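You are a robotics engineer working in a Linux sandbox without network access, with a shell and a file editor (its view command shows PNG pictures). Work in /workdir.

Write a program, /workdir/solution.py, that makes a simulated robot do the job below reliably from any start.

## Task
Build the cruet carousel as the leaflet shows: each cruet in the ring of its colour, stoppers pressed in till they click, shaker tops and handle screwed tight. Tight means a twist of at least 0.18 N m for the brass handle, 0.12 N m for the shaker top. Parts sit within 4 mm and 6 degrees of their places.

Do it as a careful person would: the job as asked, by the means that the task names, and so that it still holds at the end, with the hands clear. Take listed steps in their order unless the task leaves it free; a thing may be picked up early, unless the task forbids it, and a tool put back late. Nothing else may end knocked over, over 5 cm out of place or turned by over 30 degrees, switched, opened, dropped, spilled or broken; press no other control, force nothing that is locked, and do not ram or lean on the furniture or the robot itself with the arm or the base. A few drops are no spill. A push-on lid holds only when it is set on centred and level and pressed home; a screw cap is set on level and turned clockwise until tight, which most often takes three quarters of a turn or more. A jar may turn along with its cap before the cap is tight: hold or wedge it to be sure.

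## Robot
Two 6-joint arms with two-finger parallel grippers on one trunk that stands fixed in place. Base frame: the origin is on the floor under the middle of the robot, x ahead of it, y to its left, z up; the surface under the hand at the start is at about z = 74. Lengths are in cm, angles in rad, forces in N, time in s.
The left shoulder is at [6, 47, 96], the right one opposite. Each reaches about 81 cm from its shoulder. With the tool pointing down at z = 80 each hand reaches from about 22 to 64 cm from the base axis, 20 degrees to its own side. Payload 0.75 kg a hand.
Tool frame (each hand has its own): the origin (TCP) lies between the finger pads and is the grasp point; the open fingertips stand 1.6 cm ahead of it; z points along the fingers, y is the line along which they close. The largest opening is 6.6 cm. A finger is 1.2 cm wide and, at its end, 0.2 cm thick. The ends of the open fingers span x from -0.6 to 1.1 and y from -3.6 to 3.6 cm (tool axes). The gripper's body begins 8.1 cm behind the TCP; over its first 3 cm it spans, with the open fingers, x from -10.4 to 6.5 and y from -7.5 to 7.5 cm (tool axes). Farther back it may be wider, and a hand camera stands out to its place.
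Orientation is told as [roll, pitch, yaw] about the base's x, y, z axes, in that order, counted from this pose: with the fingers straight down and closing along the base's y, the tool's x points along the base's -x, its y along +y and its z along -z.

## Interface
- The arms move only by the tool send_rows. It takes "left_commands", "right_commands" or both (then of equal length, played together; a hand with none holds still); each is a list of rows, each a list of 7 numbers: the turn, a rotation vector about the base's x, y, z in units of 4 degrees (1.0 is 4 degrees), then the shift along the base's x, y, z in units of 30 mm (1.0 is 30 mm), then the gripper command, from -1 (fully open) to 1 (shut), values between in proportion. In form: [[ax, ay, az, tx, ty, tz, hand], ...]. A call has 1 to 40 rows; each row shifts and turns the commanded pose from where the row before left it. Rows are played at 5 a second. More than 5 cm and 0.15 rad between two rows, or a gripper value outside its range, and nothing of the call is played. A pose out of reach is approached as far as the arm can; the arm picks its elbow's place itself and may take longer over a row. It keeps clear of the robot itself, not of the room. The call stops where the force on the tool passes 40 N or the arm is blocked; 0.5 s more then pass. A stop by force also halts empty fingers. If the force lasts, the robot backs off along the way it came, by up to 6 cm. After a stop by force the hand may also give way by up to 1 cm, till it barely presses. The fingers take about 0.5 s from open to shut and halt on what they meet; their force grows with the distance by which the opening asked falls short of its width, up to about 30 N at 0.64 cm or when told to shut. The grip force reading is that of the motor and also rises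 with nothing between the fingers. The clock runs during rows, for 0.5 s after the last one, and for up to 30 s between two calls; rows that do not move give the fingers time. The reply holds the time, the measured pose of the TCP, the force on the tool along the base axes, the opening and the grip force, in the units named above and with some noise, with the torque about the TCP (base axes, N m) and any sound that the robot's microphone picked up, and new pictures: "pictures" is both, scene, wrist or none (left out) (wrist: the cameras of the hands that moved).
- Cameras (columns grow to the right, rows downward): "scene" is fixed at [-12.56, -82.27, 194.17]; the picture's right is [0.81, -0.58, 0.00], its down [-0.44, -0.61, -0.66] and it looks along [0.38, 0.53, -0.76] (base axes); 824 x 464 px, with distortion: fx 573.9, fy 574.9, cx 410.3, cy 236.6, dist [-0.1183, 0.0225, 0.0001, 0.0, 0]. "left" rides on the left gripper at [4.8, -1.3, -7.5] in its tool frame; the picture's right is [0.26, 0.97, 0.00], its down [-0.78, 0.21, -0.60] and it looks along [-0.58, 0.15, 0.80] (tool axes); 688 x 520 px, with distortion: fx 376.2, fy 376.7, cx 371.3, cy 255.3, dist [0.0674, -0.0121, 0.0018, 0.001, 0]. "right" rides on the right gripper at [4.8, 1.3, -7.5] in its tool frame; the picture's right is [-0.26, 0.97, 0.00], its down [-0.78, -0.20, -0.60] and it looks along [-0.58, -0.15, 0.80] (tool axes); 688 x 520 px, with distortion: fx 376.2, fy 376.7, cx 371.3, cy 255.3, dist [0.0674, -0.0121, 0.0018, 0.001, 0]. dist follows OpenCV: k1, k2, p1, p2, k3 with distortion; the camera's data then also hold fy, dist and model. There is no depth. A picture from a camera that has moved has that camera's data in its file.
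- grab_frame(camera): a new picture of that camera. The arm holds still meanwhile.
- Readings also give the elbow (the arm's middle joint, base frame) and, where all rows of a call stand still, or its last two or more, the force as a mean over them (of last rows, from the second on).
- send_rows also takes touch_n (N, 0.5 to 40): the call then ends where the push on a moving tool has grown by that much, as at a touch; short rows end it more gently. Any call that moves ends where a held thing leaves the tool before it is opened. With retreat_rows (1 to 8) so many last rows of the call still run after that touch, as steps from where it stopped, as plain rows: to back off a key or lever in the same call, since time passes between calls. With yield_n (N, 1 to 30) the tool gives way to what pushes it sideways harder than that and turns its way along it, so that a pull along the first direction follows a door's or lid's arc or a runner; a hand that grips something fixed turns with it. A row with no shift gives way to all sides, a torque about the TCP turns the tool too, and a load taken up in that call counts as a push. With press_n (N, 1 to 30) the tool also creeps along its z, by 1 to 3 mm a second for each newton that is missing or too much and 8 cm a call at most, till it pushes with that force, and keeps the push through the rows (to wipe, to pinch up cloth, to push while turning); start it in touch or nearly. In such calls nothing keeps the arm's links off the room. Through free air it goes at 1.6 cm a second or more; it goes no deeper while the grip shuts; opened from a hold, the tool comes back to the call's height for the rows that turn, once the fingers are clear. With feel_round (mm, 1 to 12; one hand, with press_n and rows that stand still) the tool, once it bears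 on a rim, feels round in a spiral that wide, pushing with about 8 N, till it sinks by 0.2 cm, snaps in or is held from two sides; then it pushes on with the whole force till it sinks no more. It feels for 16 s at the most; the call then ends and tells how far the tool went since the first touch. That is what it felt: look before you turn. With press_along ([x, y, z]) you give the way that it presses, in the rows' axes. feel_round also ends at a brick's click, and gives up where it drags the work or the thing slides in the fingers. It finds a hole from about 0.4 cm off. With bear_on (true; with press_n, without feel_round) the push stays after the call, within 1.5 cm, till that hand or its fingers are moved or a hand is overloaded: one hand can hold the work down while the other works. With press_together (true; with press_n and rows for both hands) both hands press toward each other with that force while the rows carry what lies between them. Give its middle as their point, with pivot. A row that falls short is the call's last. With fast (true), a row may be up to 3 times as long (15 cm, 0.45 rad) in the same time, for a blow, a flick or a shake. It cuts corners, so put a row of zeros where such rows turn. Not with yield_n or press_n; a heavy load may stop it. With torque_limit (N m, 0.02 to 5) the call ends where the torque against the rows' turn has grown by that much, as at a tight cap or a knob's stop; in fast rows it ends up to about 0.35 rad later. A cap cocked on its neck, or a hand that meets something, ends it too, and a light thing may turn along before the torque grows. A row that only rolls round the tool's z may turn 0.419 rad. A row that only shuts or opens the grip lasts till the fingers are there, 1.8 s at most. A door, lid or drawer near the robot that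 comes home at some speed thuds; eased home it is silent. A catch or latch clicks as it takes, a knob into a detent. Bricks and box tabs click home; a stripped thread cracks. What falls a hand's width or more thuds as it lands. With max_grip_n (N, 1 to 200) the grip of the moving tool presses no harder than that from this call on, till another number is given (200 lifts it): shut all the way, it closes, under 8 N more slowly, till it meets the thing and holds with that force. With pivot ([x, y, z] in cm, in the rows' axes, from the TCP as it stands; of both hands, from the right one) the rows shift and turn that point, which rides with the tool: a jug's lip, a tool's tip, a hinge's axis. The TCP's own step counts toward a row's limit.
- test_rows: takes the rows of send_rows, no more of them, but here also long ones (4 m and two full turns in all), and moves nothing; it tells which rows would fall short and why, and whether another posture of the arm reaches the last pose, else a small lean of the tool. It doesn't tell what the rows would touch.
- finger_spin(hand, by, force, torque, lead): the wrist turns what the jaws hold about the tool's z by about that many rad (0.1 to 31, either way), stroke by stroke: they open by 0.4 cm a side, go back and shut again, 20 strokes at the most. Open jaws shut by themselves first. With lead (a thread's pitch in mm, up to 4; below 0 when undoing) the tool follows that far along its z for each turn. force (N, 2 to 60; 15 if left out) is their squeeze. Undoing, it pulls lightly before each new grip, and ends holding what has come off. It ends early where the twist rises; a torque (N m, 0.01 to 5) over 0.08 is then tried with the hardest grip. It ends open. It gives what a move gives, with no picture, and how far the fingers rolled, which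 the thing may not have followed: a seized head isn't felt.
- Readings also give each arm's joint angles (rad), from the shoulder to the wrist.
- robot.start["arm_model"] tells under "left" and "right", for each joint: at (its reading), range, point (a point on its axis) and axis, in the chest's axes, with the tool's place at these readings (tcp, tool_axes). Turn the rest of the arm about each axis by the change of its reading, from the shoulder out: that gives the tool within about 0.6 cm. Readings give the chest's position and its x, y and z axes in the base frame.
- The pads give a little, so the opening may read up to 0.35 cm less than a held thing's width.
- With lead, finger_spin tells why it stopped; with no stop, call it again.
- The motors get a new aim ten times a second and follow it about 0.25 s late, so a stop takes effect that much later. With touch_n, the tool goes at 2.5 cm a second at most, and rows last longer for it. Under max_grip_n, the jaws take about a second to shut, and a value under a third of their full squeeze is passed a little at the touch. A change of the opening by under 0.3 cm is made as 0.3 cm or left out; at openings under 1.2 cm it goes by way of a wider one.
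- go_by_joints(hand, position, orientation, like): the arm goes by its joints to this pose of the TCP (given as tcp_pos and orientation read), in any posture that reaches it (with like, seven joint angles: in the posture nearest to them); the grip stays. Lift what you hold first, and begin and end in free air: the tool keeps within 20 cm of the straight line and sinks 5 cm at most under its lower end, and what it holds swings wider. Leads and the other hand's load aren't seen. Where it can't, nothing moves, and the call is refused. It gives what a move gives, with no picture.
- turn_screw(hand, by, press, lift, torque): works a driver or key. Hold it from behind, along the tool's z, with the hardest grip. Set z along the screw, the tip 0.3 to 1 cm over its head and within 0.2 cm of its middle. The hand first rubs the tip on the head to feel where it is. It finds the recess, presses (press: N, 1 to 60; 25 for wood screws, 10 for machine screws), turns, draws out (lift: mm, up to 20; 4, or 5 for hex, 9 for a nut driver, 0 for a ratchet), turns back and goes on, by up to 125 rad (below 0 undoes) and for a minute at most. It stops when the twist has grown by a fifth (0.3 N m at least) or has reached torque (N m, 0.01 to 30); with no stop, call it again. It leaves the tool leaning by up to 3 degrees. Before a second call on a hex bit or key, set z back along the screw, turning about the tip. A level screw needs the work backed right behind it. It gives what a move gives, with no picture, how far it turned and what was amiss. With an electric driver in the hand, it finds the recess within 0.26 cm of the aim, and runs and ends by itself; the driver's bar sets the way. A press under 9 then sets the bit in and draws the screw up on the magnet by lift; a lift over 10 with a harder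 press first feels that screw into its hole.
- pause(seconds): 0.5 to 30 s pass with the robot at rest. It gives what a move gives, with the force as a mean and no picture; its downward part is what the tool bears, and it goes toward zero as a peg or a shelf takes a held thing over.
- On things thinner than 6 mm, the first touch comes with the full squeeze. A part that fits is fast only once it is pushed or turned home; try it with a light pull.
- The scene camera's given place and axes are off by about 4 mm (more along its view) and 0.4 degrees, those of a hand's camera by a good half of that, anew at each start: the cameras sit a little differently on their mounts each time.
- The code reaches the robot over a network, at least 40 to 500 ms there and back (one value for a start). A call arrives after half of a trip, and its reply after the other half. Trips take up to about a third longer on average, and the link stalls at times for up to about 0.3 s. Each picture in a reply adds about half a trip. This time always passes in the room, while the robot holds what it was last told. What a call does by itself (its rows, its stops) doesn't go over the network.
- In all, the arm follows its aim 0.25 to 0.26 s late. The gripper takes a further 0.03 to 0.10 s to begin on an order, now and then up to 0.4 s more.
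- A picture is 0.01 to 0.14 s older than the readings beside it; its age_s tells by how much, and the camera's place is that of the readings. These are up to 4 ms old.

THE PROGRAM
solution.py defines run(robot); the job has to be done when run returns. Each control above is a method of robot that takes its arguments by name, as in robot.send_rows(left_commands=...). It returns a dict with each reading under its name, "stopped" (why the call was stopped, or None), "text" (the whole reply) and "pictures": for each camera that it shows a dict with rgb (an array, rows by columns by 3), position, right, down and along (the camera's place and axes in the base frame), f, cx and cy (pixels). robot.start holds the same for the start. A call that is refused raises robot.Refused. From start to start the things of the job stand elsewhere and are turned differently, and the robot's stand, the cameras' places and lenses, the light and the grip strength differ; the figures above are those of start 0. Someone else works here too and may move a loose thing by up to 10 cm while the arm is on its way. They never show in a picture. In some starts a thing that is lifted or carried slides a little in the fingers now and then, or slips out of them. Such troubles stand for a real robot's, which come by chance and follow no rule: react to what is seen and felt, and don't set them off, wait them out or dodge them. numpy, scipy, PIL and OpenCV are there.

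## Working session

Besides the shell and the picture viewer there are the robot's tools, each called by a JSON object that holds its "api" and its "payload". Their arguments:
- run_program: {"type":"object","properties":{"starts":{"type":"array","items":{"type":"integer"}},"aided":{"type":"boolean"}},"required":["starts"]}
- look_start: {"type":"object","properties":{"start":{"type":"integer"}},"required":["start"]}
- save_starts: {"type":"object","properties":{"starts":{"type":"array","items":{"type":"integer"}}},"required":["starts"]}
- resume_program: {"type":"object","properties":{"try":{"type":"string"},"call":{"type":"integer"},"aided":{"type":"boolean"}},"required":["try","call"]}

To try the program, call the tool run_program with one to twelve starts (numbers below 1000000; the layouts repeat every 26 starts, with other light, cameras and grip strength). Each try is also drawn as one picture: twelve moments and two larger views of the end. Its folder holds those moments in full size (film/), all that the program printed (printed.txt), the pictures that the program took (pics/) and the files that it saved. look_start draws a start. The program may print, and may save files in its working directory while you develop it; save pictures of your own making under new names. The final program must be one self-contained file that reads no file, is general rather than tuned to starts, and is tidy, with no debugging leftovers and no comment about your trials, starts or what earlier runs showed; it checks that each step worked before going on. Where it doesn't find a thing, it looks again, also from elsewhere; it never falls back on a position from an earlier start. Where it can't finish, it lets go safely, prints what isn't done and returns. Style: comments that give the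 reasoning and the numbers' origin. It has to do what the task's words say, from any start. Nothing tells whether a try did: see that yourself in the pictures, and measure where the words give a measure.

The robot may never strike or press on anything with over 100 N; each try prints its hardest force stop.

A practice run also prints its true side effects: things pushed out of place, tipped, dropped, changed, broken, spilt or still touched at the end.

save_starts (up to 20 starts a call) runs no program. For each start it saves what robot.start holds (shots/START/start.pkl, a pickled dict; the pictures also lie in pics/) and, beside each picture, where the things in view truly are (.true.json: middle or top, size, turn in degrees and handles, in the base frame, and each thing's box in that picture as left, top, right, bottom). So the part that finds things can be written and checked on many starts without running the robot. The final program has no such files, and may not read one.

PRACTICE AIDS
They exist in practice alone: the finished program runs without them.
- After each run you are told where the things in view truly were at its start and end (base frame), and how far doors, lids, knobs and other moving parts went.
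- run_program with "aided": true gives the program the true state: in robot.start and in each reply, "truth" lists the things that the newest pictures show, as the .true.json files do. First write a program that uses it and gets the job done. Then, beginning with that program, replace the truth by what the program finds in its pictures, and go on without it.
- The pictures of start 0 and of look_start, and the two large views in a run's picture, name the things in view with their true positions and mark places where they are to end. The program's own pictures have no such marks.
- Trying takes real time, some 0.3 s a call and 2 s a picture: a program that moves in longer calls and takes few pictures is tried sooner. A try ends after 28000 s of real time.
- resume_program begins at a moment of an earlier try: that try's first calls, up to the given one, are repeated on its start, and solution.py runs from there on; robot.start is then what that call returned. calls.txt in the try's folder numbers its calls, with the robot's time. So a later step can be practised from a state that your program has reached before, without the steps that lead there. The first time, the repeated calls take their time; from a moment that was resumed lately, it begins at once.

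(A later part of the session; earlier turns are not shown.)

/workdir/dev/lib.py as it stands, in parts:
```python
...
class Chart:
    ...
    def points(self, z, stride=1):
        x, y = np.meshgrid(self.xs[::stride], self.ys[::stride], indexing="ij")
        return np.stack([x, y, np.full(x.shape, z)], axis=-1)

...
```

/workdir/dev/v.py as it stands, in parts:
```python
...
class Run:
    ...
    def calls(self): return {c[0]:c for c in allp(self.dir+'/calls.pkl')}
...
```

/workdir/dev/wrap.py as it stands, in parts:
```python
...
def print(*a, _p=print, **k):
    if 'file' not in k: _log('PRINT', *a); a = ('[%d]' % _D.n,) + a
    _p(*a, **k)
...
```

```bash
cd /workdir; cat src/a_kin.py src/b_view.py
```

```text
import itertools
import math

import cv2
import numpy as np
from scipy import sparse
from scipy.optimize import linear_sum_assignment
from scipy.spatial import ConvexHull, cKDTree
from scipy.spatial.transform import Rotation

X_AXIS, Y_AXIS, UP = np.eye(3)
TOOL_DOWN = np.diag([-1.0, 1.0, -1.0])  # tool axes at roll = pitch = yaw = 0


def turn(vector):
    """Rotation matrix of a rotation vector."""
    return cv2.Rodrigues(np.asarray(vector, float))[0]


def turn_of(matrix):
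    """Rotation vector of a rotation matrix."""
    return Rotation.from_matrix(matrix).as_rotvec()


def skew(v):
    """Cross-product matrices of an array of vectors."""
    m = np.zeros(v.shape[:-1] + (3, 3))
    m[..., 0, 1], m[..., 0, 2], m[..., 1, 2] = -v[..., 2], v[..., 1], -v[..., 0]
    return m - np.swapaxes(m, -1, -2)


def unit(v):
    return v / np.maximum(np.linalg.norm(v, axis=-1, keepdims=True), 1e-9)


def wrap(angle):
    return (angle + math.pi) % (2 * math.pi) - math.pi


def heading(angle):
    return np.array([math.cos(angle), math.sin(angle), 0.0])


def attitude(yaw, lean=0.0):
    """Tool axes with the fingers leaning from the vertical towards the heading yaw.

    The line along which the fingers close stays level, so an upright part is gripped square.
    """
    return turn(UP * yaw) @ turn([0.0, -lean, 0.0]) @ TOOL_DOWN


class Pose:
    """A place p (cm) and axes R (columns)."""

    def __init__(self, p, R=None):
        self.p = np.array(p, float)
        self.R = np.eye(3) if R is None else np.array(R, float)

    def __matmul__(self, other):
        return Pose(self.p + self.R @ other.p, self.R @ other.R)

    def inverse(self):
        return Pose(-self.R.T @ self.p, self.R.T)

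    def apply(self, points):
        return np.asarray(points) @ self.R.T + self.p

    def local(self, points):
        return (np.asarray(points) - self.p) @ self.R

    def shifted(self, by):
        return Pose(self.p + by, self.R)

    def moved(self, twist):
        """Shifted by twist[:3] and turned about its own origin by twist[3:] (base axes)."""
        return Pose(self.p + twist[:3], turn(twist[3:]) @ self.R)

    def twist_to(self, other):
        return np.r_[other.p - self.p, turn_of(other.R @ self.R.T)]

    def tilt(self):
        return math.acos(min(1.0, self.R[2, 2]))


class Chain:
    """One arm's geometry, and the errors of its readings once they are calibrated.

    The errors are a constant offset in each joint, a small shift and turn of the hand camera on
    its mount, and a small shift and tilt of the arm's base.
    """

    JOINTS = [0, 1, 3, 4, 5, 6]  # the third of the seven readings is a fixed dummy
    # Their spread before calibration (cm, rad), from the robot's description: "2 to 6 degrees" at the
    # wrist, "some millimetres" in place, and 0.2 cm and 0.2 degrees for the camera, more along its view.
    SPREAD = np.r_[[0.015] * 3, [0.05] * 3, 0.17, 0.17, 0.33, [0.003] * 3, [0.5] * 3, [0.006] * 2]

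    def __init__(self, start, side):
        model = start["arm_model"][side]
        chest = Pose(start["chest position"])
        self.axes = unit(np.array(model["axis"], float)[self.JOINTS])
        self.points = chest.apply(np.array(model["point"], float)[self.JOINTS])
        self.tool = Pose(chest.apply(model["tcp"]), Rotation.from_matrix(np.array(model["tool_axes"]).T).as_matrix())
        self.limits = np.array(model["range"])[self.JOINTS]
        # Refer everything to the posture with all joints at zero: the arm straight up.
        self.tool, self.axes, self.points = self.frames(-np.array(model["at"])[self.JOINTS])
        self.shoulder = self.points[1]
        self.errors = np.zeros(len(self.SPREAD))
        self.white = np.full(3, 255.0)  # what its camera reads for a white surface

    def frames(self, q):
        """The tool's pose and each joint's axis and point at the joint angles q."""
        at = Pose(np.zeros(3))
        axes, points = [], []
        for axis, point, angle in zip(self.axes, self.points, q):
            axes.append(at.R @ axis)
            points.append(at.apply(point))
            R = turn(axis * angle)
            at = at @ Pose(point - R @ point, R)
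        return at @ self.tool, np.array(axes), np.array(points)

    def jacobian(self, q, point=None):
        tool, axes, points = self.frames(q)
        return np.r_[np.cross(axes, (tool.p if point is None else point) - points).T, axes.T]

    def solve(self, pose):
        """Joint angles (elbow up, wrist bent down) for a tool pose; None if out of reach."""
        upper, fore = self.points[2] - self.shoulder, self.points[4] - self.points[2]
        a, b = np.linalg.norm(upper), np.linalg.norm(fore)
        w = pose.p - pose.R[:, 2] * np.linalg.norm(self.tool.p - self.points[4]) - self.shoulder
        d = np.linalg.norm(w)
        if not 12.0 < d < a + b:
            return None
        crank = math.atan2(upper[0], upper[2])
        bend = math.acos((d * d - a * a - b * b) / (2 * a * b))
        swing = math.atan2(w[1], w[0])
        lift = math.atan2(math.hypot(w[0], w[1]), w[2]) - math.atan2(b * math.sin(bend), a + b * math.cos(bend))
        M = (turn(UP * swing) @ turn([0.0, lift + bend, 0.0])).T @ pose.R
        q = np.array([swing, lift - crank, bend + crank, math.atan2(M[1, 2], M[0, 2]),
                      math.acos(np.clip(M[2, 2], -1, 1)), math.atan2(M[2, 1], -M[2, 0])])
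        q *= np.round(self.axes.sum(axis=1))  # the left arm counts some joints the other way
        for _ in range(2):  # the model's axes are not exactly square: polish
            q = q + np.linalg.lstsq(self.jacobian(q), self.frames(q)[0].twist_to(pose), rcond=1e-4)[0]
        return q

    def base(self):
        """The rigid motion that takes the arm from where it should stand to where it does."""
        R = turn([*self.errors[15:17], 0.0])
        return Pose(self.errors[12:15] + self.shoulder - R @ self.shoulder, R)

    def true_pose(self, q):
        return self.base() @ self.frames(q + self.errors[:6])[0]

    def correction(self, q):
        """The rigid motion that takes the hand from where it is read to where it is."""
        return self.true_pose(q) @ self.frames(q)[0].inverse()


class Block:
    """A convex piece of the hand, lofted through rectangles (x0, x1, y0, y1, z)."""

    def __init__(self, spacing, *slices):
        corners = [(x, y, z) for x0, x1, y0, y1, z in slices for x in (x0, x1) for y in (y0, y1)]
        self.planes = np.unique(ConvexHull(corners).equations.round(5), axis=0)
        points = []
        for a, b in zip(np.array(slices), np.array(slices[1:])):
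            for x0, x1, y0, y1, z in np.linspace(a, b, int(abs(b[4] - a[4]) / spacing) + 2):
                xs, ys = (np.linspace(u, v, int((v - u) / spacing) + 2) for u, v in ((x0, x1), (y0, y1)))
                points += [(x, y, z) for x in xs for y in ys if x in (x0, x1) or y in (y0, y1) or z == slices[0][4]]
        self.points = np.array(points)


# The hand in tool axes (cm). A finger's y counts outward from its pad: a blade that widens from
# the tip, then its thick root. Finger sizes are read off the hand camera's pictures; those of the
# palm, the camera's stalk and the housing opposite to it are from the robot's description.
PAD_X, TIP_Z = 0.35, 1.6
FINGER = [Block(0.6, (-0.25, 0.95, 0.0, 0.2, TIP_Z), (-1.7, 2.7, 0.2, 2.0, -4.8)),
          Block(1.2, (-1.7, 2.7, 0.3, 2.2, -4.8), (-2.3, 3.2, 0.4, 2.2, -5.5), (-2.3, 3.2, 0.4, 2.2, -6.4),
                (-1.8, 1.8, 0.4, 2.2, -8.1))]
BODY = [Block(1.6, (-2.8, 2.8, -7.5, 7.5, -8.1), (-3.5, 3.5, -7.5, 7.5, -11.5)),
        Block(2.5, (-3.5, 3.5, -3.5, 3.5, -11.5), (-3.5, 3.5, -3.5, 3.5, -23.0)),
        Block(1.2, (2.5, 6.5, -2.8, 2.8, -6.6), (2.5, 6.5, -2.8, 2.8, -10.5)),
        Block(1.8, (-10.4, -2.8, -2.8, 2.8, -10.0), (-10.4, -2.8, -2.8, 2.8, -16.0))]


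def finger_hulls(opening):
    return [np.c_[block.planes[:, :3] * [1.0, sign, 1.0], block.planes[:, 3] - block.planes[:, 1] * opening / 2]
            for sign in (1.0, -1.0) for block in FINGER]


def hand_hulls(opening):
    return finger_hulls(opening) + [block.planes for block in BODY]


def finger_points(opening):
    one = np.concatenate([block.points for block in FINGER]) + [0.0, opening / 2, 0.0]
    return np.r_[one, one * [1.0, -1.0, 1.0]]


BODY_POINTS = np.concatenate([block.points for block in BODY])


def hull_blocks(planes, points, eye, margin):
    """Whether the sight lines from points to eye pass through the hull, grown by margin."""
    a = points @ planes[:, :3].T + planes[:, 3] - margin
    b = eye @ planes[:, :3].T + planes[:, 3] - margin
    with np.errstate(divide="ignore", invalid="ignore"):
        t = a / (a - b)
    enter = np.where(a > 0, np.where(b > 0, 2.0, t), 0.0).max(axis=1)
    leave = np.where((a <= 0) & (b > 0), t, 1.0).min(axis=1)
    return enter < leave


class View:
    """A picture with its camera; the camera's pose follows the arm's calibration."""

    def __init__(self, picture, chain, q, tool, opening):
        self.rgb = np.ascontiguousarray(picture["rgb"][:, :, :3])
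        axes = np.array([picture["right"], picture["down"], picture["along"]], float).T
        self.read = Pose(picture["position"], Rotation.from_matrix(axes).as_matrix())
        self.focal = np.array([picture["f"], picture.get("fy", picture["f"])], float)
        self.centre = np.array([picture["cx"], picture["cy"]], float)
        self.dist = np.array(picture.get("dist", np.zeros(5)), float)
        self.chain, self.q, self.read_tool, self.opening = chain, q, tool, opening
        self.size = np.array(self.rgb.shape[1::-1])
        self.smooth = cv2.GaussianBlur(self.rgb, (0, 0), 0.8)  # against the grain
        self.other_hands = []  # (pose, hulls) of a hand that works in this view
        self._clear = None
        self.update()

    def update(self):
        fix = self.chain.correction(self.q)
        self.tool = fix @ self.read_tool
        self.pose = fix @ self.read @ Pose(self.chain.errors[6:9], turn(self.chain.errors[9:12]))

    def shift(self, by):
        self.tool, self.pose = self.tool.shifted(by), self.pose.shifted(by)

    def by_errors(self):
        """How the camera's pose (shift, turn) changes with each of the arm's errors."""
        joints = self.chain.jacobian(self.q + self.chain.errors[:6], self.pose.p)
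        base = np.block([[np.eye(3), -skew(self.pose.p - self.chain.shoulder)], [np.zeros((3, 3)), np.eye(3)]])
        return np.c_[joints, np.kron(np.eye(2), self.pose.R), base[:, :5]]

    def project(self, points):
        """Pixels of base-frame points; those behind or far beside the camera land off the picture."""
        c = self.pose.local(points)
        depth = np.maximum(c[..., 2], 1e-3)
        x, y = np.clip(c[..., 0] / depth, -1.6, 1.6), np.clip(c[..., 1] / depth, -1.6, 1.6)
        k1, k2, p1, p2 = self.dist[:4]
        r2 = x * x + y * y
        gain = 1 + r2 * (k1 + k2 * r2)
        u = x * gain + 2 * p1 * x * y + p2 * (r2 + 2 * x * x)
        v = y * gain + p1 * (r2 + 2 * y * y) + 2 * p2 * x * y
        return np.stack([u, v], -1) * self.focal + self.centre

    def by_point(self, points):
        """Change of the pixels with the points (n x 2 x 3); the slight distortion is left out."""
        c = self.pose.local(points)
        J = np.zeros((len(c), 2, 3))
        J[:, 0, 0] = J[:, 1, 1] = 1 / c[:, 2]
        J[:, :, 2] = -c[:, :2] / c[:, 2:] ** 2
        return (J * self.focal[:, None]) @ self.pose.R.T

    def rays(self, pixels):
        K = np.array([[self.focal[0], 0, self.centre[0]], [0, self.focal[1], self.centre[1]], [0, 0, 1]])
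        flat = cv2.undistortPoints(np.asarray(pixels, float).reshape(-1, 1, 2), K, self.dist).reshape(-1, 2)
        return unit(np.c_[flat, np.ones(len(flat))]) @ self.pose.R.T

    def on_level(self, pixels, z):
        d = self.rays(pixels)
        return self.pose.p + d * ((z - self.pose.p[2]) / np.minimum(d[:, 2], -1e-3))[:, None]

    def may_show(self, centre, size):
        """Whether any of a sphere lies in the field of view, near enough to be measured."""
        x, y, z = self.pose.local(centre)
        return abs(x) < z + 1.5 * size and abs(y) < 0.7 * z + 1.3 * size and math.hypot(x, y, z) < 42.0 + size

    def in_sight(self, points, margin=0.1):
        """Whether points lie in the picture and not behind the fingers."""
        pixels = self.project(points)
        seen = ((pixels > 3) & (pixels < self.size - 4)).all(axis=1)
        hands = [(self.tool, finger_hulls(self.opening))] + self.other_hands
        for tool, hulls in hands if seen.any() else ():
            local, eye = tool.local(points[seen]), tool.local(self.pose.p)
            seen[seen] = ~np.any([hull_blocks(planes, local, eye, margin) for planes in hulls], axis=0)
        return seen

    def clear_at(self, pixels):
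        """Like in_sight, but quick and coarse: by pixels, for things beyond the fingers."""
        if self._clear is None:
            grid = np.mgrid[0:self.size[1]:4, 0:self.size[0]:4][::-1].transpose(1, 2, 0)
            seen = self.in_sight(self.pose.p + 30.0 * self.rays(grid + 0.0), 0.2)
            self._clear = cv2.erode(seen.reshape(grid.shape[:2]).astype(np.float32), np.ones((3, 3)))
        return cv2.remap(self._clear, pixels / 4, None, cv2.INTER_NEAREST)

    def sample(self, pixels):
        """Colours at pixels."""
        flat = pixels.reshape(-1, 2).astype(np.float32)
        rows = -(-len(flat) // 1000)  # remap takes maps of limited width only
        grid = np.resize(flat, (rows, 1000, 2))
        colours = cv2.remap(self.smooth, grid, None, cv2.INTER_LINEAR, borderMode=cv2.BORDER_REPLICATE)
        return colours.reshape(-1, 3)[:len(flat)].reshape(pixels.shape[:-1] + (3,)).astype(np.float32)
```

```bash
cd /workdir/dev; ./lg 027.7 318 365 | grep -v "fit " | cut -c1-150; python - <<'E'
from v import *
R=Run('027_start7'); C=R.calls()
print({h:np.round(c.errors,3) for h,c in R.C.items()})
for n in range(330,362):
    c=C[n]; r=c[3]
    if c[1]=='send_rows': print(n,{a:(len(b) if isinstance(b,list) else b) for a,b in c[2].items()},r['right_tcp_pos'],r['right_orientation'],r['right_joint angles'],r['right_wrist_force'])
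c=R.C['right']; u=c.points[2]-c.shoulder; print(math.atan2(u[0],u[2]), np.linalg.norm(u), np.linalg.norm(c.points[4]-c.points[2]), np.linalg.norm(c.tool.p-c.points[4]), c.limits)
E
```

```text
 319 549.7 .measure handle True off [ 0.2 -0.5 7.7] tilt 0.2
 319 549.7 <hover_over [ 0.03 -0.22 0.08] 
 320 551.8 .push R miss [0.9 1.6 0.9] F [7.3 9.3 1.9] z 88.86
 321 553.3 .push R miss [-0.7 -0.4 -3.6] F [ 9. 10.8 0.5] z 88.36
 322 554.3 .shut w 2.48 grip 33.0
 323 562.4 !! stopped in row 25 (right hand): the torque grew by the amount asked; the commanded pose is now the measured one
 323 562.4 .bear R miss [ 1.5 -0.8 -0. ] F [3.8 5.1 1. ] n 21 f 2 w 2.48 tw 0.022
 323 562.4 .turn turned 26.00 stiff 0.00 push 2 loose True
 326 566.6 >screw_stroke handle[39.23 -0.25 82.5 ]
 326 566.6 <screw_stroke stroke(2.57 r handle -2.80 [39.24 -0.26 88.36]/0.10) 
 326 566.6 >hover_over R handle[39.23 -0.25 82.5 ] [41] 3.50
 326 566.6 .watch L[38.94 14.42 97.35]/0.58
 329 573.6 .measure handle True off [ 0.2 -0.4 7.3] tilt 0.2
 329 573.6 <hover_over [-0.02 0. -0.07] 
 330 576.1 .push R miss [ 1.4 -0.4 -2. ] F [10.8 14.5 0.1] z 91.28
 331 577.7 .push R miss [-1. -0.2 2.3] F [10.3 13.6 0.6] z 88.78
 332 579.1 .push R miss [-1.4 1.6 5. ] F [-3.2 -5. 1.2] z 88.28
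 333 580.2 .push R miss [-1.1 -2.2 -2.5] F [-6.2 -7.7 -0.4] z 88.28
 334 581.3 .shut w 2.48 grip 33.2
 335 583.0 .bear R miss [ 0.9 -0.8 -0.1] F [6.3 9.7 1.6] n 1 f 2 w 2.48 tw 0.034
 336 585.1 .bear R miss [ 0.8 -0.5 -0.3] F [11.3 15.7 5.7] n 3 f 2 w 2.48 tw 0.044
 337 587.1 .bear R miss [ 0.8 -0.6 -0.3] F [11.8 14.6 -0.1] n 3 f 2 w 2.48 tw 0.000
 338 589.2 .bear R miss [ 0.9 -0.7 -0.2] F [10.4 13.4 0.1] n 3 f 2 w 2.48 tw 0.005
 339 591.3 .bear R miss [ 0.8 -0.7 -0.1] F [-1.2 -4.2 0.9] n 3 f 2 w 2.48 tw 0.034
 340 593.3 .bear R miss [ 0.7 -0.9 -0.2] F [-0.3 -2.7 1.1] n 3 f 2 w 2.48 tw 0.018
 341 595.4 .bear R miss [ 0.7 -0.7 -0.1] F [-1.4 -3.2 0.1] n 3 f 2 w 2.48 tw -0.008
 342 597.3 .bear R miss [ 0.8 -0.7 -0.1] F [-3.7 -6.1 1.1] n 2 f 2 w 2.48 tw -0.009
 342 597.3 .turn turned 28.80 stiff 0.00 push 2 loose True
 345 601.5 >screw_stroke handle[39.2 -0.25 82.43]
 345 601.5 <screw_stroke stroke(2.78 r handle -3.00 [39.21 -0.26 88.28]/0.10) 
 345 601.5 >hover_over R handle[39.2 -0.25 82.43] [44] 3.50
 345 601.5 .watch L[38.95 14.43 97.34]/0.58
 348 607.5 .measure handle True off [0.2 0. 6.7] tilt 0.2
 348 607.5 <hover_over [-0.07 -0.16 -0.08] 
 349 610.9 .push R miss [ 2.5 1.4 12.8] F [ 9.8 11.9 6.6] z 91.20
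 349 610.9 PRINT Looking again, since the hand met something on its way down to the handle.
 349 610.9 == STEP 15 check cpu 57 MB 292 min 21.0
 360 632.8 .read_rings ['soy', 'vinegar', 'chilli', 'salt', 'pepper']
 360 632.8 == STEP 16 fasten the handle cpu 58 MB 292 min 21.6
 360 632.8 >screw handle[39.18 -0.32 82.35]
 360 632.8 >screw_stroke handle[39.18 -0.32 82.35]
 360 632.8 <screw_stroke stroke(2.78 r handle -3.00 [39.19 -0.32 88.21]/0.10) 
 360 632.8 >hover_over R handle[39.18 -0.32 82.35] [44] 3.50
 361 639.9 !! stopped in row 24 (right hand): the arm was blocked; the commanded pose is now the measured one
 361 639.9 PRINT Looking again, since stopped in row 24 (right hand): the arm was blocked; the commanded pose is now the measured one.
 361 639.9 == STEP 17 check cpu 58 MB 292 min 21.8
{'left': array([ 0.01,  0.  , -0.01, -0.04, -0.01, -0.02,  0.01,  0.23,  0.4 ,  0.  ,  0.  ,  0.  , -0.07,  0.02, -0.24,  0.  ,  0.  ]), 'right': array([ 0.01,  0.  , -0.  , -0.03, -0.02,  0.  , -0.04,  0.09,  0.38,  0.  , -0.  , -0.  ,  0.06, -0.02,  0.1 , -0.  , -0.  ])}
330 {'right_commands': 5, 'touch_n': 20} [39.11, -0.61, 91.16] [0.028, -0.117, 2.344] [0.909, 0.899, 0.0, 0.641, 0.119, 1.614, -1.433] [10.8, 14.5, 0.1]
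331 {'right_commands': 2, 'touch_n': 20} [38.86, -0.58, 89.09] [0.014, -0.129, 2.342] [0.909, 0.873, 0.0, 0.759, 0.129, 1.506, -1.443] [10.3, 13.6, 0.6]
332 {'right_commands': 4} [38.82, -0.4, 88.86] [0.009, -0.135, 2.346] [0.911, 0.873, 0.0, 0.768, 0.134, 1.492, -1.447] [-3.2, -5.0, 1.2]
333 {'right_commands': 2} [38.85, -0.78, 88.11] [0.033, -0.117, 2.337] [0.911, 0.89, 0.0, 0.759, 0.12, 1.51, -1.438] [-6.2, -7.7, -0.4]
334 {'right_commands': 1, 'max_grip_n': 200} [39.06, -0.62, 88.13] [0.026, -0.117, 2.337] [0.909, 0.897, 0.0, 0.745, 0.119, 1.508, -1.436] [-6.8, -7.0, 0.3]
335 {'right_commands': 5} [39.05, -0.64, 88.11] [0.021, -0.114, 2.273] [0.911, 0.881, 0.0, 0.775, 0.115, 1.482, -1.374] [6.3, 9.7, 1.6]
336 {'right_commands': 7} [39.04, -0.62, 88.06] [0.024, -0.1, 1.85] [0.918, 0.841, 0.0, 0.852, 0.096, 1.41, -0.948] [11.3, 15.7, 5.7]
337 {'right_commands': 7} [39.03, -0.64, 88.02] [0.024, -0.085, 1.426] [0.93, 0.817, 0.0, 0.895, 0.063, 1.367, -0.51] [11.8, 14.6, -0.1]
338 {'right_commands': 7} [39.04, -0.66, 88.0] [0.018, -0.072, 1.005] [0.944, 0.81, 0.0, 0.909, 0.023, 1.353, -0.066] [10.4, 13.4, 0.1]
339 {'right_commands': 7} [39.03, -0.67, 87.98] [0.005, -0.063, 0.583] [0.958, 0.82, 0.0, 0.89, -0.017, 1.372, 0.377] [-1.2, -4.2, 0.9]
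340 {'right_commands': 7} [39.02, -0.69, 87.96] [-0.007, -0.063, 0.169] [0.969, 0.841, 0.0, 0.853, -0.051, 1.41, 0.806] [-0.3, -2.7, 1.1]
341 {'right_commands': 7} [39.01, -0.67, 87.97] [-0.026, -0.063, -0.248] [0.976, 0.887, 0.0, 0.766, -0.068, 1.492, 1.229] [-1.4, -3.2, 0.1]
342 {'right_commands': 6} [39.02, -0.66, 87.97] [-0.033, -0.069, -0.462] [0.977, 0.915, 0.0, 0.714, -0.072, 1.538, 1.443] [-3.7, -6.1, 1.1]
343 {'right_commands': 3} [39.01, -0.65, 87.99] [-0.047, -0.066, -0.464] [0.977, 0.934, 0.0, 0.675, -0.072, 1.571, 1.443] [-4.1, -6.4, -0.3]
344 {'right_commands': 1} [39.01, -0.65, 87.98] [-0.047, -0.066, -0.464] [0.977, 0.934, 0.0, 0.675, -0.072, 1.569, 1.443] [3.7, 4.5, 0.7]
345 {'right_commands': 4} [38.61, -1.23, 89.58] [-0.084, -0.061, -0.455] [0.977, 0.934, 0.0, 0.621, -0.072, 1.66, 1.431] [0.3, 1.4, -3.8]
346 {'right_commands': 29} [38.88, -0.86, 94.43] [0.092, -0.105, 2.183] [0.908, 1.058, 0.0, 0.218, 0.133, 1.922, -1.239] [-0.4, -1.2, 0.5]
349 {'right_commands': 7, 'touch_n': 20} [39.2, -0.63, 92.58] [0.066, -0.125, 2.424] [0.904, 1.175, 0.0, 0.045, 0.14, 1.979, -1.473] [9.8, 11.9, 6.6]
350 {'left_commands': 3} [39.2, -0.63, 92.55] [0.066, -0.125, 2.424] [0.904, 1.176, 0.0, 0.045, 0.14, 1.977, -1.473] [9.7, 11.5, 7.3]
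351 {'left_commands': 1} [39.2, -0.63, 92.54] [0.066, -0.125, 2.424] [0.904, 1.176, 0.0, 0.045, 0.14, 1.977, -1.473] [10.3, 12.3, 6.3]
352 {'right_commands': 3} [39.08, -0.69, 92.54] [0.073, -0.129, 2.425] [0.904, 1.176, 0.0, 0.045, 0.145, 1.983, -1.471] [8.9, 11.5, 3.3]
353 {'right_commands': 8} [38.77, -1.14, 92.71] [0.098, -0.127, 2.422] [0.904, 1.173, 0.0, 0.045, 0.143, 2.011, -1.47] [7.6, 10.1, 2.3]
354 {'left_commands': 17} [38.76, -1.15, 92.75] [0.098, -0.127, 2.422] [0.904, 1.173, 0.0, 0.045, 0.145, 2.012, -1.47] [8.5, 10.0, 2.5]
355 {'right_commands': 18} [35.65, -3.6, 94.42] [0.044, 0.258, 1.141] [0.972, 1.155, 0.0, 0.037, 0.0, 2.211, -0.164] [2.5, 3.8, -1.6]
357 {'right_commands': 15} [29.99, -0.25, 94.72] [-0.307, 0.04, 0.249] [1.155, 1.164, 0.0, 0.019, -0.195, 2.217, 0.801] [-4.8, -9.2, -6.3]
359 {'right_commands': 18} [38.55, -6.06, 94.05] [0.483, 0.096, 1.353] [0.768, 1.18, 0.0, 0.059, 0.438, 2.21, -0.351] [16.4, 16.9, 8.1]
361 {'right_commands': 24} [57.54, -38.31, 94.72] [-0.267, 0.251, 0.016] [0.244, 1.119, 0.0, 0.124, -0.251, 2.189, 0.079] [16.4, 2.5, 4.9]
0.19583949017164698 30.586274699609945 29.998589966863438 19.972729104724568 [[-3.05  3.05]
 [-1.82  1.22]
 [ 0.03  3.11]
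 [-3.05  3.05]
 [-1.83  2.2 ]
 [-3.05  3.05]]
```

```bash
cd /workdir/dev; python - <<'E'
from v import *
for name,ns in (('027_start19',(345,481,513,766)),('027_start9',(392,))):
  R=Run(name); C=R.calls()
  print({h:np.round(c.errors[:6],3) for h,c in R.C.items()})
  for m in ns:
    for n in range(m-5,m+1):
      c=C[n]; r=c[3]
      if c[1]=='send_rows' and 'right_commands' in c[2]: print(n,{a:(len(b) if isinstance(b,list) else b) for a,b in c[2].items()},r['right_tcp_pos'],r['right_orientation'],r['right_joint angles'],r['right_wrist_force'], (r['stopped'] or '')[:30])
    print()
E
./lg 027.19 343 345; ./lg 027.19 480 481;./lg 027.19 512 513; ./lg 027.9 391 392
```

```text
{'left': array([ 0.01,  0.  ,  0.  , -0.05,  0.03, -0.02]), 'right': array([ 0.01, -0.01,  0.  , -0.01,  0.01, -0.01])}
340 {'right_commands': 1} [42.15, -0.48, 88.22] [-0.03, -0.2, -0.203] [0.976, 0.948, 0.0, 0.653, -0.197, 1.492, 1.192] [1.2, 0.7, 0.3] 
341 {'right_commands': 4} [41.47, -1.27, 89.93] [-0.065, -0.19, -0.192] [0.981, 0.918, 0.0, 0.651, -0.201, 1.559, 1.178] [4.5, 6.1, -3.0] 
342 {'right_commands': 25} [42.47, -0.48, 90.2] [0.089, -0.211, 1.977] [0.829, 1.075, 0.0, 0.34, 0.23, 1.717, -1.124] [9.2, 11.1, -1.9] 
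345 {'right_commands': 5, 'touch_n': 20} [42.43, -0.43, 90.16] [-0.032, -0.215, 2.016] [0.845, 0.873, 0.0, 0.733, 0.187, 1.424, -1.185] [11.4, 11.7, -0.9] 

476 {'right_commands': 1} [42.14, -0.42, 88.06] [-0.072, -0.182, -0.209] [0.977, 1.038, 0.0, 0.482, -0.195, 1.621, 1.183] [-1.1, -1.9, 0.1] 
477 {'right_commands': 4} [41.1, -1.59, 89.9] [-0.091, -0.181, -0.195] [0.983, 0.927, 0.0, 0.637, -0.202, 1.593, 1.183] [10.3, 15.6, 0.1] 
478 {'right_commands': 25} [42.49, -0.81, 89.55] [0.077, -0.211, 1.985] [0.827, 1.005, 0.0, 0.501, 0.223, 1.621, -1.154] [13.2, 14.0, -0.2] 
481 {'right_commands': 4, 'touch_n': 20} [42.5, -0.37, 89.77] [-0.028, -0.211, 2.002] [0.846, 0.883, 0.0, 0.726, 0.182, 1.422, -1.171] [11.9, 14.9, 0.3] 

508 {'right_commands': 1} [42.09, -0.42, 87.42] [-0.089, -0.285, -0.387] [1.011, 1.11, 0.0, 0.375, -0.297, 1.691, 1.381] [-2.3, -2.9, -1.1] 
509 {'right_commands': 4} [40.61, -1.55, 90.21] [-0.108, -0.29, -0.367] [1.025, 0.953, 0.0, 0.595, -0.304, 1.648, 1.389] [10.2, 15.5, 0.9] 
510 {'right_commands': 29} [42.85, -0.89, 91.26] [0.054, -0.311, 2.18] [0.791, 1.049, 0.0, 0.374, 0.318, 1.71, -1.353] [-9.1, -7.4, -1.1] 
513 {'right_commands': 4, 'touch_n': 20} [42.34, -0.63, 90.75] [-0.002, -0.302, 2.198] [0.806, 0.922, 0.0, 0.635, 0.297, 1.529, -1.396] [-10.2, -10.5, -1.6] stopped in row 4 (right hand):

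761 {'right_commands': 4} [44.97, -7.11, 85.6] [0.04, -0.175, 3.006] [0.757, 1.011, 0.0, 0.616, 0.112, 1.655, -2.25] [-2.2, -1.4, -3.0] 
764 {'right_commands': 32} [66.64, -26.47, 84.63] [-0.03, -0.255, 0.244] [0.344, 1.065, 0.0, 0.553, -0.056, 1.276, 0.112] [10.5, 4.2, 0.8] 
766 {'right_commands': 4, 'touch_n': 20} [66.64, -26.36, 83.89] [-0.016, -0.258, 0.25] [0.34, 1.058, 0.0, 0.59, -0.042, 1.237, 0.099] [5.2, 1.3, -0.6] stopped in row 2 (right hand):

{'left': array([-0.  , -0.  , -0.  ,  0.02, -0.01, -0.02]), 'right': array([-0.02,  0.  , -0.01,  0.07,  0.05,  0.05])}
387 {'right_commands': 1} [47.43, -3.29, 88.7] [-0.089, -0.372, -0.21] [0.934, 0.995, 0.0, 0.578, -0.375, 1.499, 1.173] [4.8, 6.0, 0.1] 
388 {'right_commands': 4} [46.89, -4.0, 90.79] [-0.107, -0.365, -0.206] [0.934, 0.949, 0.0, 0.599, -0.375, 1.541, 1.161] [8.1, 10.6, -1.4] 
389 {'right_commands': 26} [47.64, -3.69, 89.7] [0.005, -0.235, 1.953] [0.731, 1.004, 0.0, 0.501, 0.222, 1.562, -1.215] [14.5, 13.8, 0.4] 
392 {'right_commands': 4, 'touch_n': 20} [47.81, -3.63, 89.32] [-0.099, -0.239, 2.001] [0.74, 0.878, 0.0, 0.759, 0.201, 1.34, -1.281] [13.4, 12.0, 0.0] 

 344 636.2 fit foot 0.00 plat 0.57 coll 0.50 hand 0.53 [-0.2 0. 0.7]
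 344 636.2 fit hand 0.62 [ 0.2 -0.4 0.3]
 344 636.2 .measure handle True off [ 0.2 -0.4 7.7] tilt 0.2
 344 636.2 <hover_over [ 0.05 0.01 -0.05] 
 345 639.7 .push R miss [ 0. 1.1 13.7] F [11.4 11.7 -0.9] z 88.92
 345 639.7 PRINT Looking again, since the hand met something on its way down to the handle.
 345 639.7 == STEP 17 check cpu 47 MB 274 min 20.2
 480 914.4 fit foot 0.00 plat 0.54 coll 0.35 hand 0.46 [-0.2 0. 0.4]
 480 914.4 fit hand 0.63 [ 0.1 -0.4 0.7]
 480 914.4 .measure handle True off [ 0.1 -0.4 4.1] tilt 0.1
 480 914.4 <hover_over [-0.04 -0.01 -0.05] 
 481 917.6 .push R miss [ 1.4 2.1 13.7] F [11.9 14.9 0.3] z 88.53
 481 917.6 PRINT Looking again, since the hand met something on its way down to the handle.
 481 917.6 == STEP 19 check cpu 56 MB 274 min 29.3
 512 976.8 fit foot 0.00 plat 0.56 coll 0.37 hand 0.46 [0. 0.2 0.8]
 512 976.8 fit hand 0.58 [ 0.2 -0.1 0. ]
 512 976.8 .measure handle True off [ 0.2 -0.1 3. ] tilt 0.2
 512 976.8 <hover_over [ 0.01 0.02 -0.04] 
 513 980.6 !! stopped in row 4 (right hand): the force on the tool changed by as much as was asked; the commanded pose now lies on the row's line, as far along as the tool g
 513 980.6 .push R miss [-1.2 0.3 -1.2] F [-10.2 -10.5 -1.6] z 90.99
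 513 980.6 PRINT Looking again, since the hand met something on its way down to the handle.
 513 980.6 == STEP 21 check cpu 58 MB 274 min 31.0
 391 792.7 fit foot 0.00 plat 0.52 coll 0.36 hand 0.46 [-0.1 -0.3 0.7]
 391 792.7 fit hand 0.57 [ 0.3 -0.2 0.5]
 391 792.7 .measure handle True off [ 0.3 -0.2 6.3] tilt 0.1
 391 792.7 <hover_over [ 0. 0.02 -0.05] 
 392 796.0 .push R miss [ 0.3 0.9 11.5] F [13.4 12. 0. ] z 88.80
 392 796.0 PRINT Looking again, since the hand met something on its way down to the handle.
 392 796.0 == STEP 15 check cpu 58 MB 283 min 24.1
```

```bash
cd /workdir/dev; for s in 2 3 6 7 9 11 12 19 20; do echo "--- $s"; grep -E "\.turn|<screw_stroke|torque grew|>screw " ../runs/027_start$s/log.txt | sed -E 's/ +/ /g' | awk '/>screw /{printf "\n  %s %s: ", $1,$4} /<screw_stroke/{split($8,a,"/"); n=split($0,b,"/"); printf "%s%s/%s",$5,$7,substr(b[n],1,4)} /torque grew/{printf "TQ"} /\.turn/{printf "=%s(%s,%s) ",$5,$7,$9}'; echo; done
```

```text
--- 2

  306 handle[32.06: r-5.20/0.00=5.18(0.00,2) r-5.20/0.00=10.36(0.00,2) r-5.20/0.00TQ=26.00(0.00,2) r-5.20/0.00=31.18(0.00,2) r-5.20/0.00=36.36(0.00,2) r-5.20/0.00=41.54(0.00,2) r-5.20/0.00=46.72(0.00,2) r-5.20/0.00=51.90(0.00,2) r-5.20/0.00=53.51(0.14,2) 
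  712 top[: r-5.20/0.00r-5.20/0.00=5.18(0.00,18) r-5.20/0.00=9.87(0.56,20) 
  779 top[25.19: r-5.20/0.00r-5.20/0.00=5.18(0.00,18) r-5.20/0.00=9.80(0.56,19) 
--- 3

  305 handle[41.84: l-5.20/0.00=5.18(0.00,2) l-5.20/0.00=10.36(0.00,2) l-5.20/0.00=15.54(0.00,2) l-5.20/0.00=20.72(0.00,2) l-5.20/0.00=25.90(0.00,2) l-5.20/0.00=31.08(0.00,2) l-5.20/0.00=36.19(0.07,2) 
  746 top[37.78: r-5.20/0.00r-5.20/0.00=5.18(0.00,18) r-5.20/0.00=9.59(0.56,23) 
  874 top[37.48: r-5.20/0.00r-5.20/0.00=5.18(0.00,18) r-5.20/0.00=9.80(0.56,19) 
--- 6

  365 handle[36.92: r-5.20/0.00=5.18(0.00,2) r-5.20/0.00=10.36(0.00,2) r-5.20/0.00=15.54(0.00,2) r-5.20/0.00=20.72(0.00,2) r-5.20/0.00=25.90(0.00,2) r-5.20/0.00=31.08(0.00,2) r-5.20/0.00=36.26(0.00,2) r-5.20/0.00=38.50(0.14,2) 
  720 top[: r-5.20/0.00r-5.20/0.00=5.18(0.00,18) r-5.20/0.00=9.38(0.56,20) 
  785 top[30.09: r-5.20/0.00r-5.20/0.00=5.18(0.00,18) r-5.20/0.00=9.80(0.56,20) 
--- 7

  315 handle[39.2: r-2.80/0.10TQ=26.00(0.00,2) r-2.80/0.10=28.80(0.00,2) r-3.00/0.10
  360 handle[39.18: r-3.00/0.10
  371 handle[39.2: r-3.00/0.10=31.81(0.00,2) r-3.00/0.10=34.82(0.00,2) r-3.00/0.10=37.83(0.00,2) r-5.20/0.00=43.01(0.00,2) r-5.20/0.00=48.19(0.00,2) r-5.20/0.00=53.37(0.00,2) r-5.20/0.00=58.55(0.00,2) r-5.20/0.00=62.19(0.28,2) 
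--- 9

  333 handle[47.49: r-2.20/0.30=2.17(0.00,2) r-2.20/0.30=4.34(0.00,2) r-2.20/0.30=6.51(0.00,2) r-2.20/0.30=8.68(0.00,2) r-2.20/0.30=10.85(0.00,2) r-2.20/0.30
  403 handle[47.41: r-2.20/0.30=13.02(0.00,2) r-2.20/0.30=15.19(0.00,2) r-2.20/0.30=17.36(0.00,2) r-2.20/0.30=19.53(0.00,2) r-2.20/0.30=21.70(0.00,2) r-2.20/0.30=23.87(0.00,2) r-2.30/0.30=26.18(0.00,2) r-2.30/0.30=28.49(0.00,2) r-2.40/0.30=30.87(0.00,2) r-2.40/0.30=33.25(0.00,2) r-2.40/0.30=35.63(0.00,2) r-2.20/0.20=37.80(0.00,2) r-2.20/0.20=39.97(0.00,2) r-2.50/0.30=40.53(0.28,2) 
--- 11

  343 handle[43.54: l-5.20/0.00=5.18(0.00,2) l-5.20/0.00=10.36(0.00,2) l-5.20/0.00TQ=26.00(0.00,2) l-5.20/0.00=31.18(0.00,2) l-5.20/0.00=36.36(0.00,2) l-5.20/0.00=41.54(0.00,2) l-5.20/0.00=46.72(0.00,2) l-5.20/0.00=50.71(0.56,2) 
  823 top[38.94: r-5.20/0.00r-5.20/0.00=5.18(0.00,18) r-5.20/0.00=10.36(0.07,21) r-5.20/0.00=11.06(0.56,23) 
  921 top[38.86: r-5.20/0.00r-5.20/0.00=5.18(0.00,18) r-5.20/0.00=10.29(0.56,24) 
--- 12

  335 handle[37.51: r-5.20/0.00TQ=26.00(0.00,2) r-5.20/0.00=31.18(0.00,2) r-5.20/0.00=36.36(0.00,2) r-5.20/0.00=41.54(0.00,2) r-5.20/0.00=46.72(0.00,2) r-5.20/0.00=51.90(0.00,2) r-5.20/0.00=57.08(0.00,2) r-5.20/0.00
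  507 handle[37.23: r-5.20/0.00=62.26(0.00,2) r-5.20/0.00=64.71(0.56,2) 
--- 19

  331 handle[41.94: r-2.20/0.20=2.17(0.00,2) r-2.20/0.20
  356 handle[41.83: r-2.20/0.20=4.34(0.00,2) r-2.20/0.20=6.51(0.00,2) r-2.20/0.20=8.68(0.00,2) r-2.20/0.20=10.85(0.00,2) r-2.20/0.20=13.02(0.00,2) r-2.20/0.20=15.19(0.00,2) r-2.20/0.20=17.36(0.00,2) r-2.20/0.20TQ=26.00(0.00,2) r-2.20/0.20=28.17(0.00,2) r-2.20/0.20=30.34(0.00,2) r-2.20/0.20
  492 handle[41.87: r-2.60/0.30=32.93(0.00,2) r-2.60/0.30
  524 handle[41.83: r-2.40/0.20=35.31(0.00,2) r-2.40/0.20=37.69(0.00,2) r-2.60/0.30=40.28(0.00,2) r-2.60/0.30=40.77(0.00,2) r-2.60/0.30=43.36(0.00,2) r-2.60/0.30=45.95(0.00,2) r-2.40/0.20=48.19(0.56,2) 
  920 top[37.05: r-5.20/0.00r-5.20/0.00=5.18(0.00,18) r-5.20/0.00=9.52(0.56,23) 
  987 top[44.32: r-5.20/0.00r-5.20/0.00=5.18(0.00,18) r-5.20/0.00
--- 20

  327 handle[37.25: r-5.20/0.00=5.18(0.00,2) r-5.20/0.00=10.36(0.00,2) r-5.20/0.00=15.54(0.00,2) r-5.20/0.00=20.72(0.00,2) r-5.20/0.00=25.90(0.00,2) r-5.20/0.00=31.08(0.00,2) r-5.20/0.00=36.26(0.00,2) r-5.20/0.00=36.75(0.42,2) 
  707 top[: r-5.20/0.00r-5.20/0.00=5.18(0.00,18) r-5.20/0.00=9.94(0.56,22) 
  775 top[30.47: r-5.20/0.00r-5.20/0.00=5.18(0.00,18) r-5.20/0.00=9.38(0.56,18) 
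```

```bash
cd /workdir/dev; python - <<'E'
import re,glob
for s in (2,3,6,7,9,11,12,19,20):
    L=open(f'/workdir/runs/027_start{s}/log.txt').read().splitlines(); seq=[]; kind=None
    for l in L:
        m=re.search(r'>screw (\w+)',l)
        if m: kind=m.group(1); seq=[]
        m=re.search(r'\.bear (\w) miss \[(.*?)\] F \[(.*?)\] n (\d+) f (\d+) w (\S+) tw (\S+)',l)
        if m: seq.append(('%d'%round(100*float(m.group(7))))+('*' if m.group(4)!='1' else '')+(('@%s'%m.group(5)) if kind=='top' else '')); w=m.group(6); miss=m.group(2)
        if '.turn' in l:
            seq.append('|')
            if 'loose False' in l: print(s,kind,l.split()[0],' '.join(seq[-24:]),'w',w,'miss',re.sub(' +',' ',miss))
        if '.measure top' in l and 'True' in l or 0: pass
E
cat ../runs/027_start20/printed.txt | tail -5; for s in 2 3 6 20 11 19; do grep -E "measure (top|salt|pepper)" ../runs/027_start$s/log.txt | tail -4 | sed -E 's/ +/ /g' | tr '\n' ';'; echo; done
```

```text
2 handle 483 7 1* 3* 2* 5* 7* 6* 6* 7* 5* 6* 5* 5* 0 | 2 3* 6* 13* 14 23 38 41 | w 2.50 miss  0.3 -0.2 0.1
2 top 745 8*@10 | 3*@10 8@18 21*@18 18@18 23@19 19@19 27@20 30@20 28@20 26@20 30@20 | w 3.23 miss -5.3 2.3 -2.4
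2 top 811 4*@10 | 9*@10 9@18 29*@18 25@18 29@18 21@18 31@19 34@19 29@19 34@19 | w 3.23 miss -0.9 3.2 -2.6
3 handle 416 4* 3* 3* 4* 2* 5* 3* 5* 1* | -1 2* 1* 2* 8* 4* 9* 6* 1* 3* 5* 10* 54* | w 2.48 miss -3.2 0.3 0.4
3 top 779 5*@10 | 9*@10 11@18 12@19 16@20 19@21 24@22 29@22 24@22 27@22 26@22 24@22 19@22 | w 3.27 miss -4.2 2.5 -4.3
3 top 904 6*@10 | 6*@10 9@18 20*@18 27@19 30@19 29@19 26@19 29@19 23@19 28@19 | w 3.23 miss -4.3 2.7 -3.5
6 handle 494 | 3 6* 5* 7* 4* 10* 6* 3* 5* 4* 7* 4* 4* 3 | 4 5* 2* 5* 8* 34* 40 | w 2.48 miss -0.7 -1.1 0.1
6 top 750 -4*@10 | 17*@10 21@18 18@18 23@19 25@19 21@19 25@20 25@20 26@20 | w 3.29 miss -4.8 2. -0.9
6 top 817 5*@10 | 9*@10 2@18 21*@18 19@19 25@20 25@20 24@20 22@20 22@20 23@20 | w 3.22 miss -2.4 2.6 -4.7
7 handle 543 5* 7* 8* 1* 3* 3* 3* 6* 0* 4 | 5 6* 4* 4* 9* 7* 8* 10* 30* 30 36 47 | w 2.52 miss -0.5 -1.8 1. 
9 handle 602 | -2 -6* -8* -8* -13* -8* | 6 -5* -10* -8* 1* 15* | 15 25 22 18 20 26 35 45 | w 2.49 miss -0.5 -0. -0.1
11 handle 505 | 2 4* 2* 3* 4* 10* 5* 12* 12 20 28 28 38 38 34 29 24 11 19 17 22 28 | w 2.49 miss 2. 2.5 1.2
11 top 872 -1*@10 | 10*@10 9@18 14*@18 14@19 8@20 11*@20 18*@20 10@21 | 6@21 11@21 16@22 22@23 26@23 24@23 31@23 25@23 24@23 25@23 | w 3.28 miss -6.3 4.1 -4.2
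11 top 954 8*@10 | 8*@10 5@18 9*@18 16*@18 18@19 20@20 20@21 18@22 20@23 25@24 26@24 25@24 | w 3.25 miss -4.2 5. -2.9
12 handle 556 5* 6* 6* 8* 0* 3* 0 | 2 5* 7* 4* 18* 20 18 32 30 34 35 33 24 34 36 | w 2.48 miss -0.9 -1.3 0.3
19 handle 652 | -1 4* 12* 22 28 28 30 30 26 11 18 16 21 19 24 17 22 21 17 20 31 33 | w 2.52 miss -2. 1.3 -0.4
19 top 953 8*@10 | 10*@10 14@18 20@19 20@20 24@21 26@21 24@21 23@21 23@21 18@21 18@22 | w 3.26 miss -8.3 5.8 -2.9
20 handle 458 3 8* 9* 11* 6 2* 8* 9* 7* 11* 6 4* 6* 5* 12* | 17 24 26 27 36 39 46 | w 2.50 miss -2. 0.2 -0.4
20 top 740 4*@10 | 14*@10 10@18 24*@18 20@18 18@19 22@20 26@20 22@20 14@20 18@21 21@22 30@22 | w 3.23 miss -3.2 1.4 -2.8
20 top 806 5*@10 | 19*@10 23@18 26@18 33@18 30@18 28@18 31@18 34@18 30@18 | w 3.22 miss -0.4 1.9 -2.7
[825] The carousel is built.
 785 1397.5 .measure top True off [0.4 0.6 6.1] tilt 2.5; 797 1431.0 .measure top True off [-0.2 0.1 4.6] tilt 2.2; 825 1485.4 .measure top True off [-0. -0.2 -2.1] tilt 1.5; 825 1485.4 .measure top True off [-0.4 0.1 -1.9] tilt 1.9;
 879 1591.9 .measure top True off [2. 0.3 5.7] tilt 1.9; 890 1623.6 .measure top True off [ 0.3 -0.6 3.9] tilt 0.9; 918 1676.8 .measure top True off [ 0.9 -0.9 -0.2] tilt 0.3; 918 1676.8 .measure top True off [0.3 0.2 1.1] tilt 2.2;
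 791 1643.8 .measure top True off [0.7 0.5 6.2] tilt 2.6; 803 1681.4 .measure top True off [ 0.2 -0.1 5. ] tilt 2.7; 831 1738.3 .measure top True off [-0.6 -0.5 0. ] tilt 1.8; 831 1738.3 .measure top True off [-0.2 -0.4 1.5] tilt 0.7;
 781 1453.9 .measure top True off [0.6 0.3 6. ] tilt 2.6; 793 1487.2 .measure top True off [0.2 0. 4.4] tilt 2.2; 820 1537.5 .measure top True off [ 0.2 -0.5 -1.7] tilt 1.2; 820 1537.5 .measure top True off [ 0.1 -0.1 0.4] tilt 3.0;
 886 1717.8 .measure top True off [-0. -0.3 1.2] tilt 1.3; 921 1786.2 .measure top True off [-0.4 0. 4.5] tilt 2.0; 926 1804.5 .measure top True off [0.6 0.1 6.7] tilt 2.6; 937 1839.2 .measure top True off [-0.6 0.3 4.6] tilt 2.1;
 967 1851.8 .measure top True off [-0.5 -0.8 -0.1] tilt 0.9; 987 1888.5 .measure top True off [-0.4 -0.3 6.6] tilt 2.3; 992 1907.4 .measure top True off [0.2 0.6 5.3] tilt 1.8;1003 1938.7 .measure top True off [0.4 0.2 4.4] tilt 2.2;
```

```bash
cd /workdir/dev; python - <<'E'
from v import *
R=Run('027_start20'); C=R.calls()
n=max(k for k in C if C[k][1]=='grab_frame'); T=C[n][3]['truth']
import json
print(json.dumps(T)[:3500])
print([k for k in C[n][3]])
E
tail -5 ../runs/027_start20/calls.txt; cat ../runs/027_start20/printed.txt | head; ls ../runs/027_start20/film
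```

```text
[{"name": "carousel foot", "centre": [37.2, -9.0, 78.6], "size": [17.0, 17.0, 9.2], "yaw": -70.0, "tilt": 0, "foot_top_z": [74.0, 83.1]}, {"name": "ball cage", "centre": [37.2, -9.0, 76.5], "size": [12.2, 12.0, 1.9], "yaw": -4.0, "tilt": 0, "foot_top_z": [75.6, 77.5]}, {"name": "steel ball", "centre": [35.1, -4.8, 76.6], "size": [2.0, 2.0, 2.0], "yaw": -139.0, "tilt": 8, "foot_top_z": [75.4, 77.8]}, {"name": "steel ball", "centre": [41.8, -9.3, 76.6], "size": [2.0, 2.0, 2.0], "yaw": -122.0, "tilt": 34, "foot_top_z": [75.0, 78.2]}, {"name": "steel ball", "centre": [32.6, -8.7, 76.6], "size": [2.0, 2.0, 2.0], "yaw": -42.0, "tilt": 6, "foot_top_z": [75.5, 77.7]}, {"name": "steel ball", "centre": [39.8, -5.1, 76.6], "size": [2.0, 2.0, 2.0], "yaw": 59.0, "tilt": 55, "foot_top_z": [75.1, 78.1]}, {"name": "steel ball", "centre": [39.1, -13.1, 76.6], "size": [2.0, 2.0, 2.0], "yaw": 16.0, "tilt": 25, "foot_top_z": [75.2, 78.0]}, {"name": "steel ball", "centre": [34.6, -12.7, 76.6], "size": [2.0, 2.0, 2.0], "yaw": 18.0, "tilt": 8, "foot_top_z": [75.4, 77.8]}, {"name": "bamboo platter", "centre": [37.2, -9.0, 79.2], "size": [19.6, 19.6, 3.2], "yaw": -133.0, "tilt": 0, "foot_top_z": [77.6, 80.8]}, {"name": "brass collar", "centre": [37.2, -8.9, 81.3], "size": [2.8, 2.8, 0.8], "yaw": -69.0, "tilt": 0, "foot_top_z": [80.9, 81.7]}, {"name": "soy bottle", "centre": [42.0, -13.6, 82.4], "size": [4.0, 4.0, 7.6], "yaw": -55.0, "tilt": 0, "foot_top_z": [78.6, 86.2]}, {"name": "vinegar bottle", "centre": [43.2, -5.7, 82.4], "size": [4.0, 4.0, 7.6], "yaw": 7.0, "tilt": 0, "foot_top_z": [78.6, 86.2]}, {"name": "chilli pot", "centre": [35.9, -2.3, 81.0], "size": [4.0, 4.0, 4.8], "yaw": 115.0, "tilt": 0, "foot_top_z": [78.6, 83.4]}, {"name": "chilli pot lid", "centre": [35.9, -2.3,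 84.1], "size": [4.0, 4.0, 2.8], "yaw": 37.0, "tilt": 0, "foot_top_z": [82.7, 85.5]}, {"name": "salt shaker", "centre": [30.5, -8.1, 81.6], "size": [4.0, 4.0, 6.0], "yaw": -62.0, "tilt": 0, "foot_top_z": [78.6, 84.6]}, {"name": "pepper shaker", "centre": [34.3, -15.2, 81.6], "size": [4.0, 4.0, 6.0], "yaw": -155.0, "tilt": 0, "foot_top_z": [78.6, 84.6]}]
['stopped', 'text', 'taken', 'truth']
821 1540.7 s send_rows
822 1541.6 s send_rows
823 1542.8 s send_rows
824 1543.7 s send_rows
825 1547.2 s send_rows
[825] The carousel is built.
00_0s.png
01_43s.png
02_131s.png
03_187s.png
04_269s.png
05_387s.png
06_482s.png
07_667s.png
08_918s.png
09_1129s.png
10_1320s.png
11_1547s.png
```

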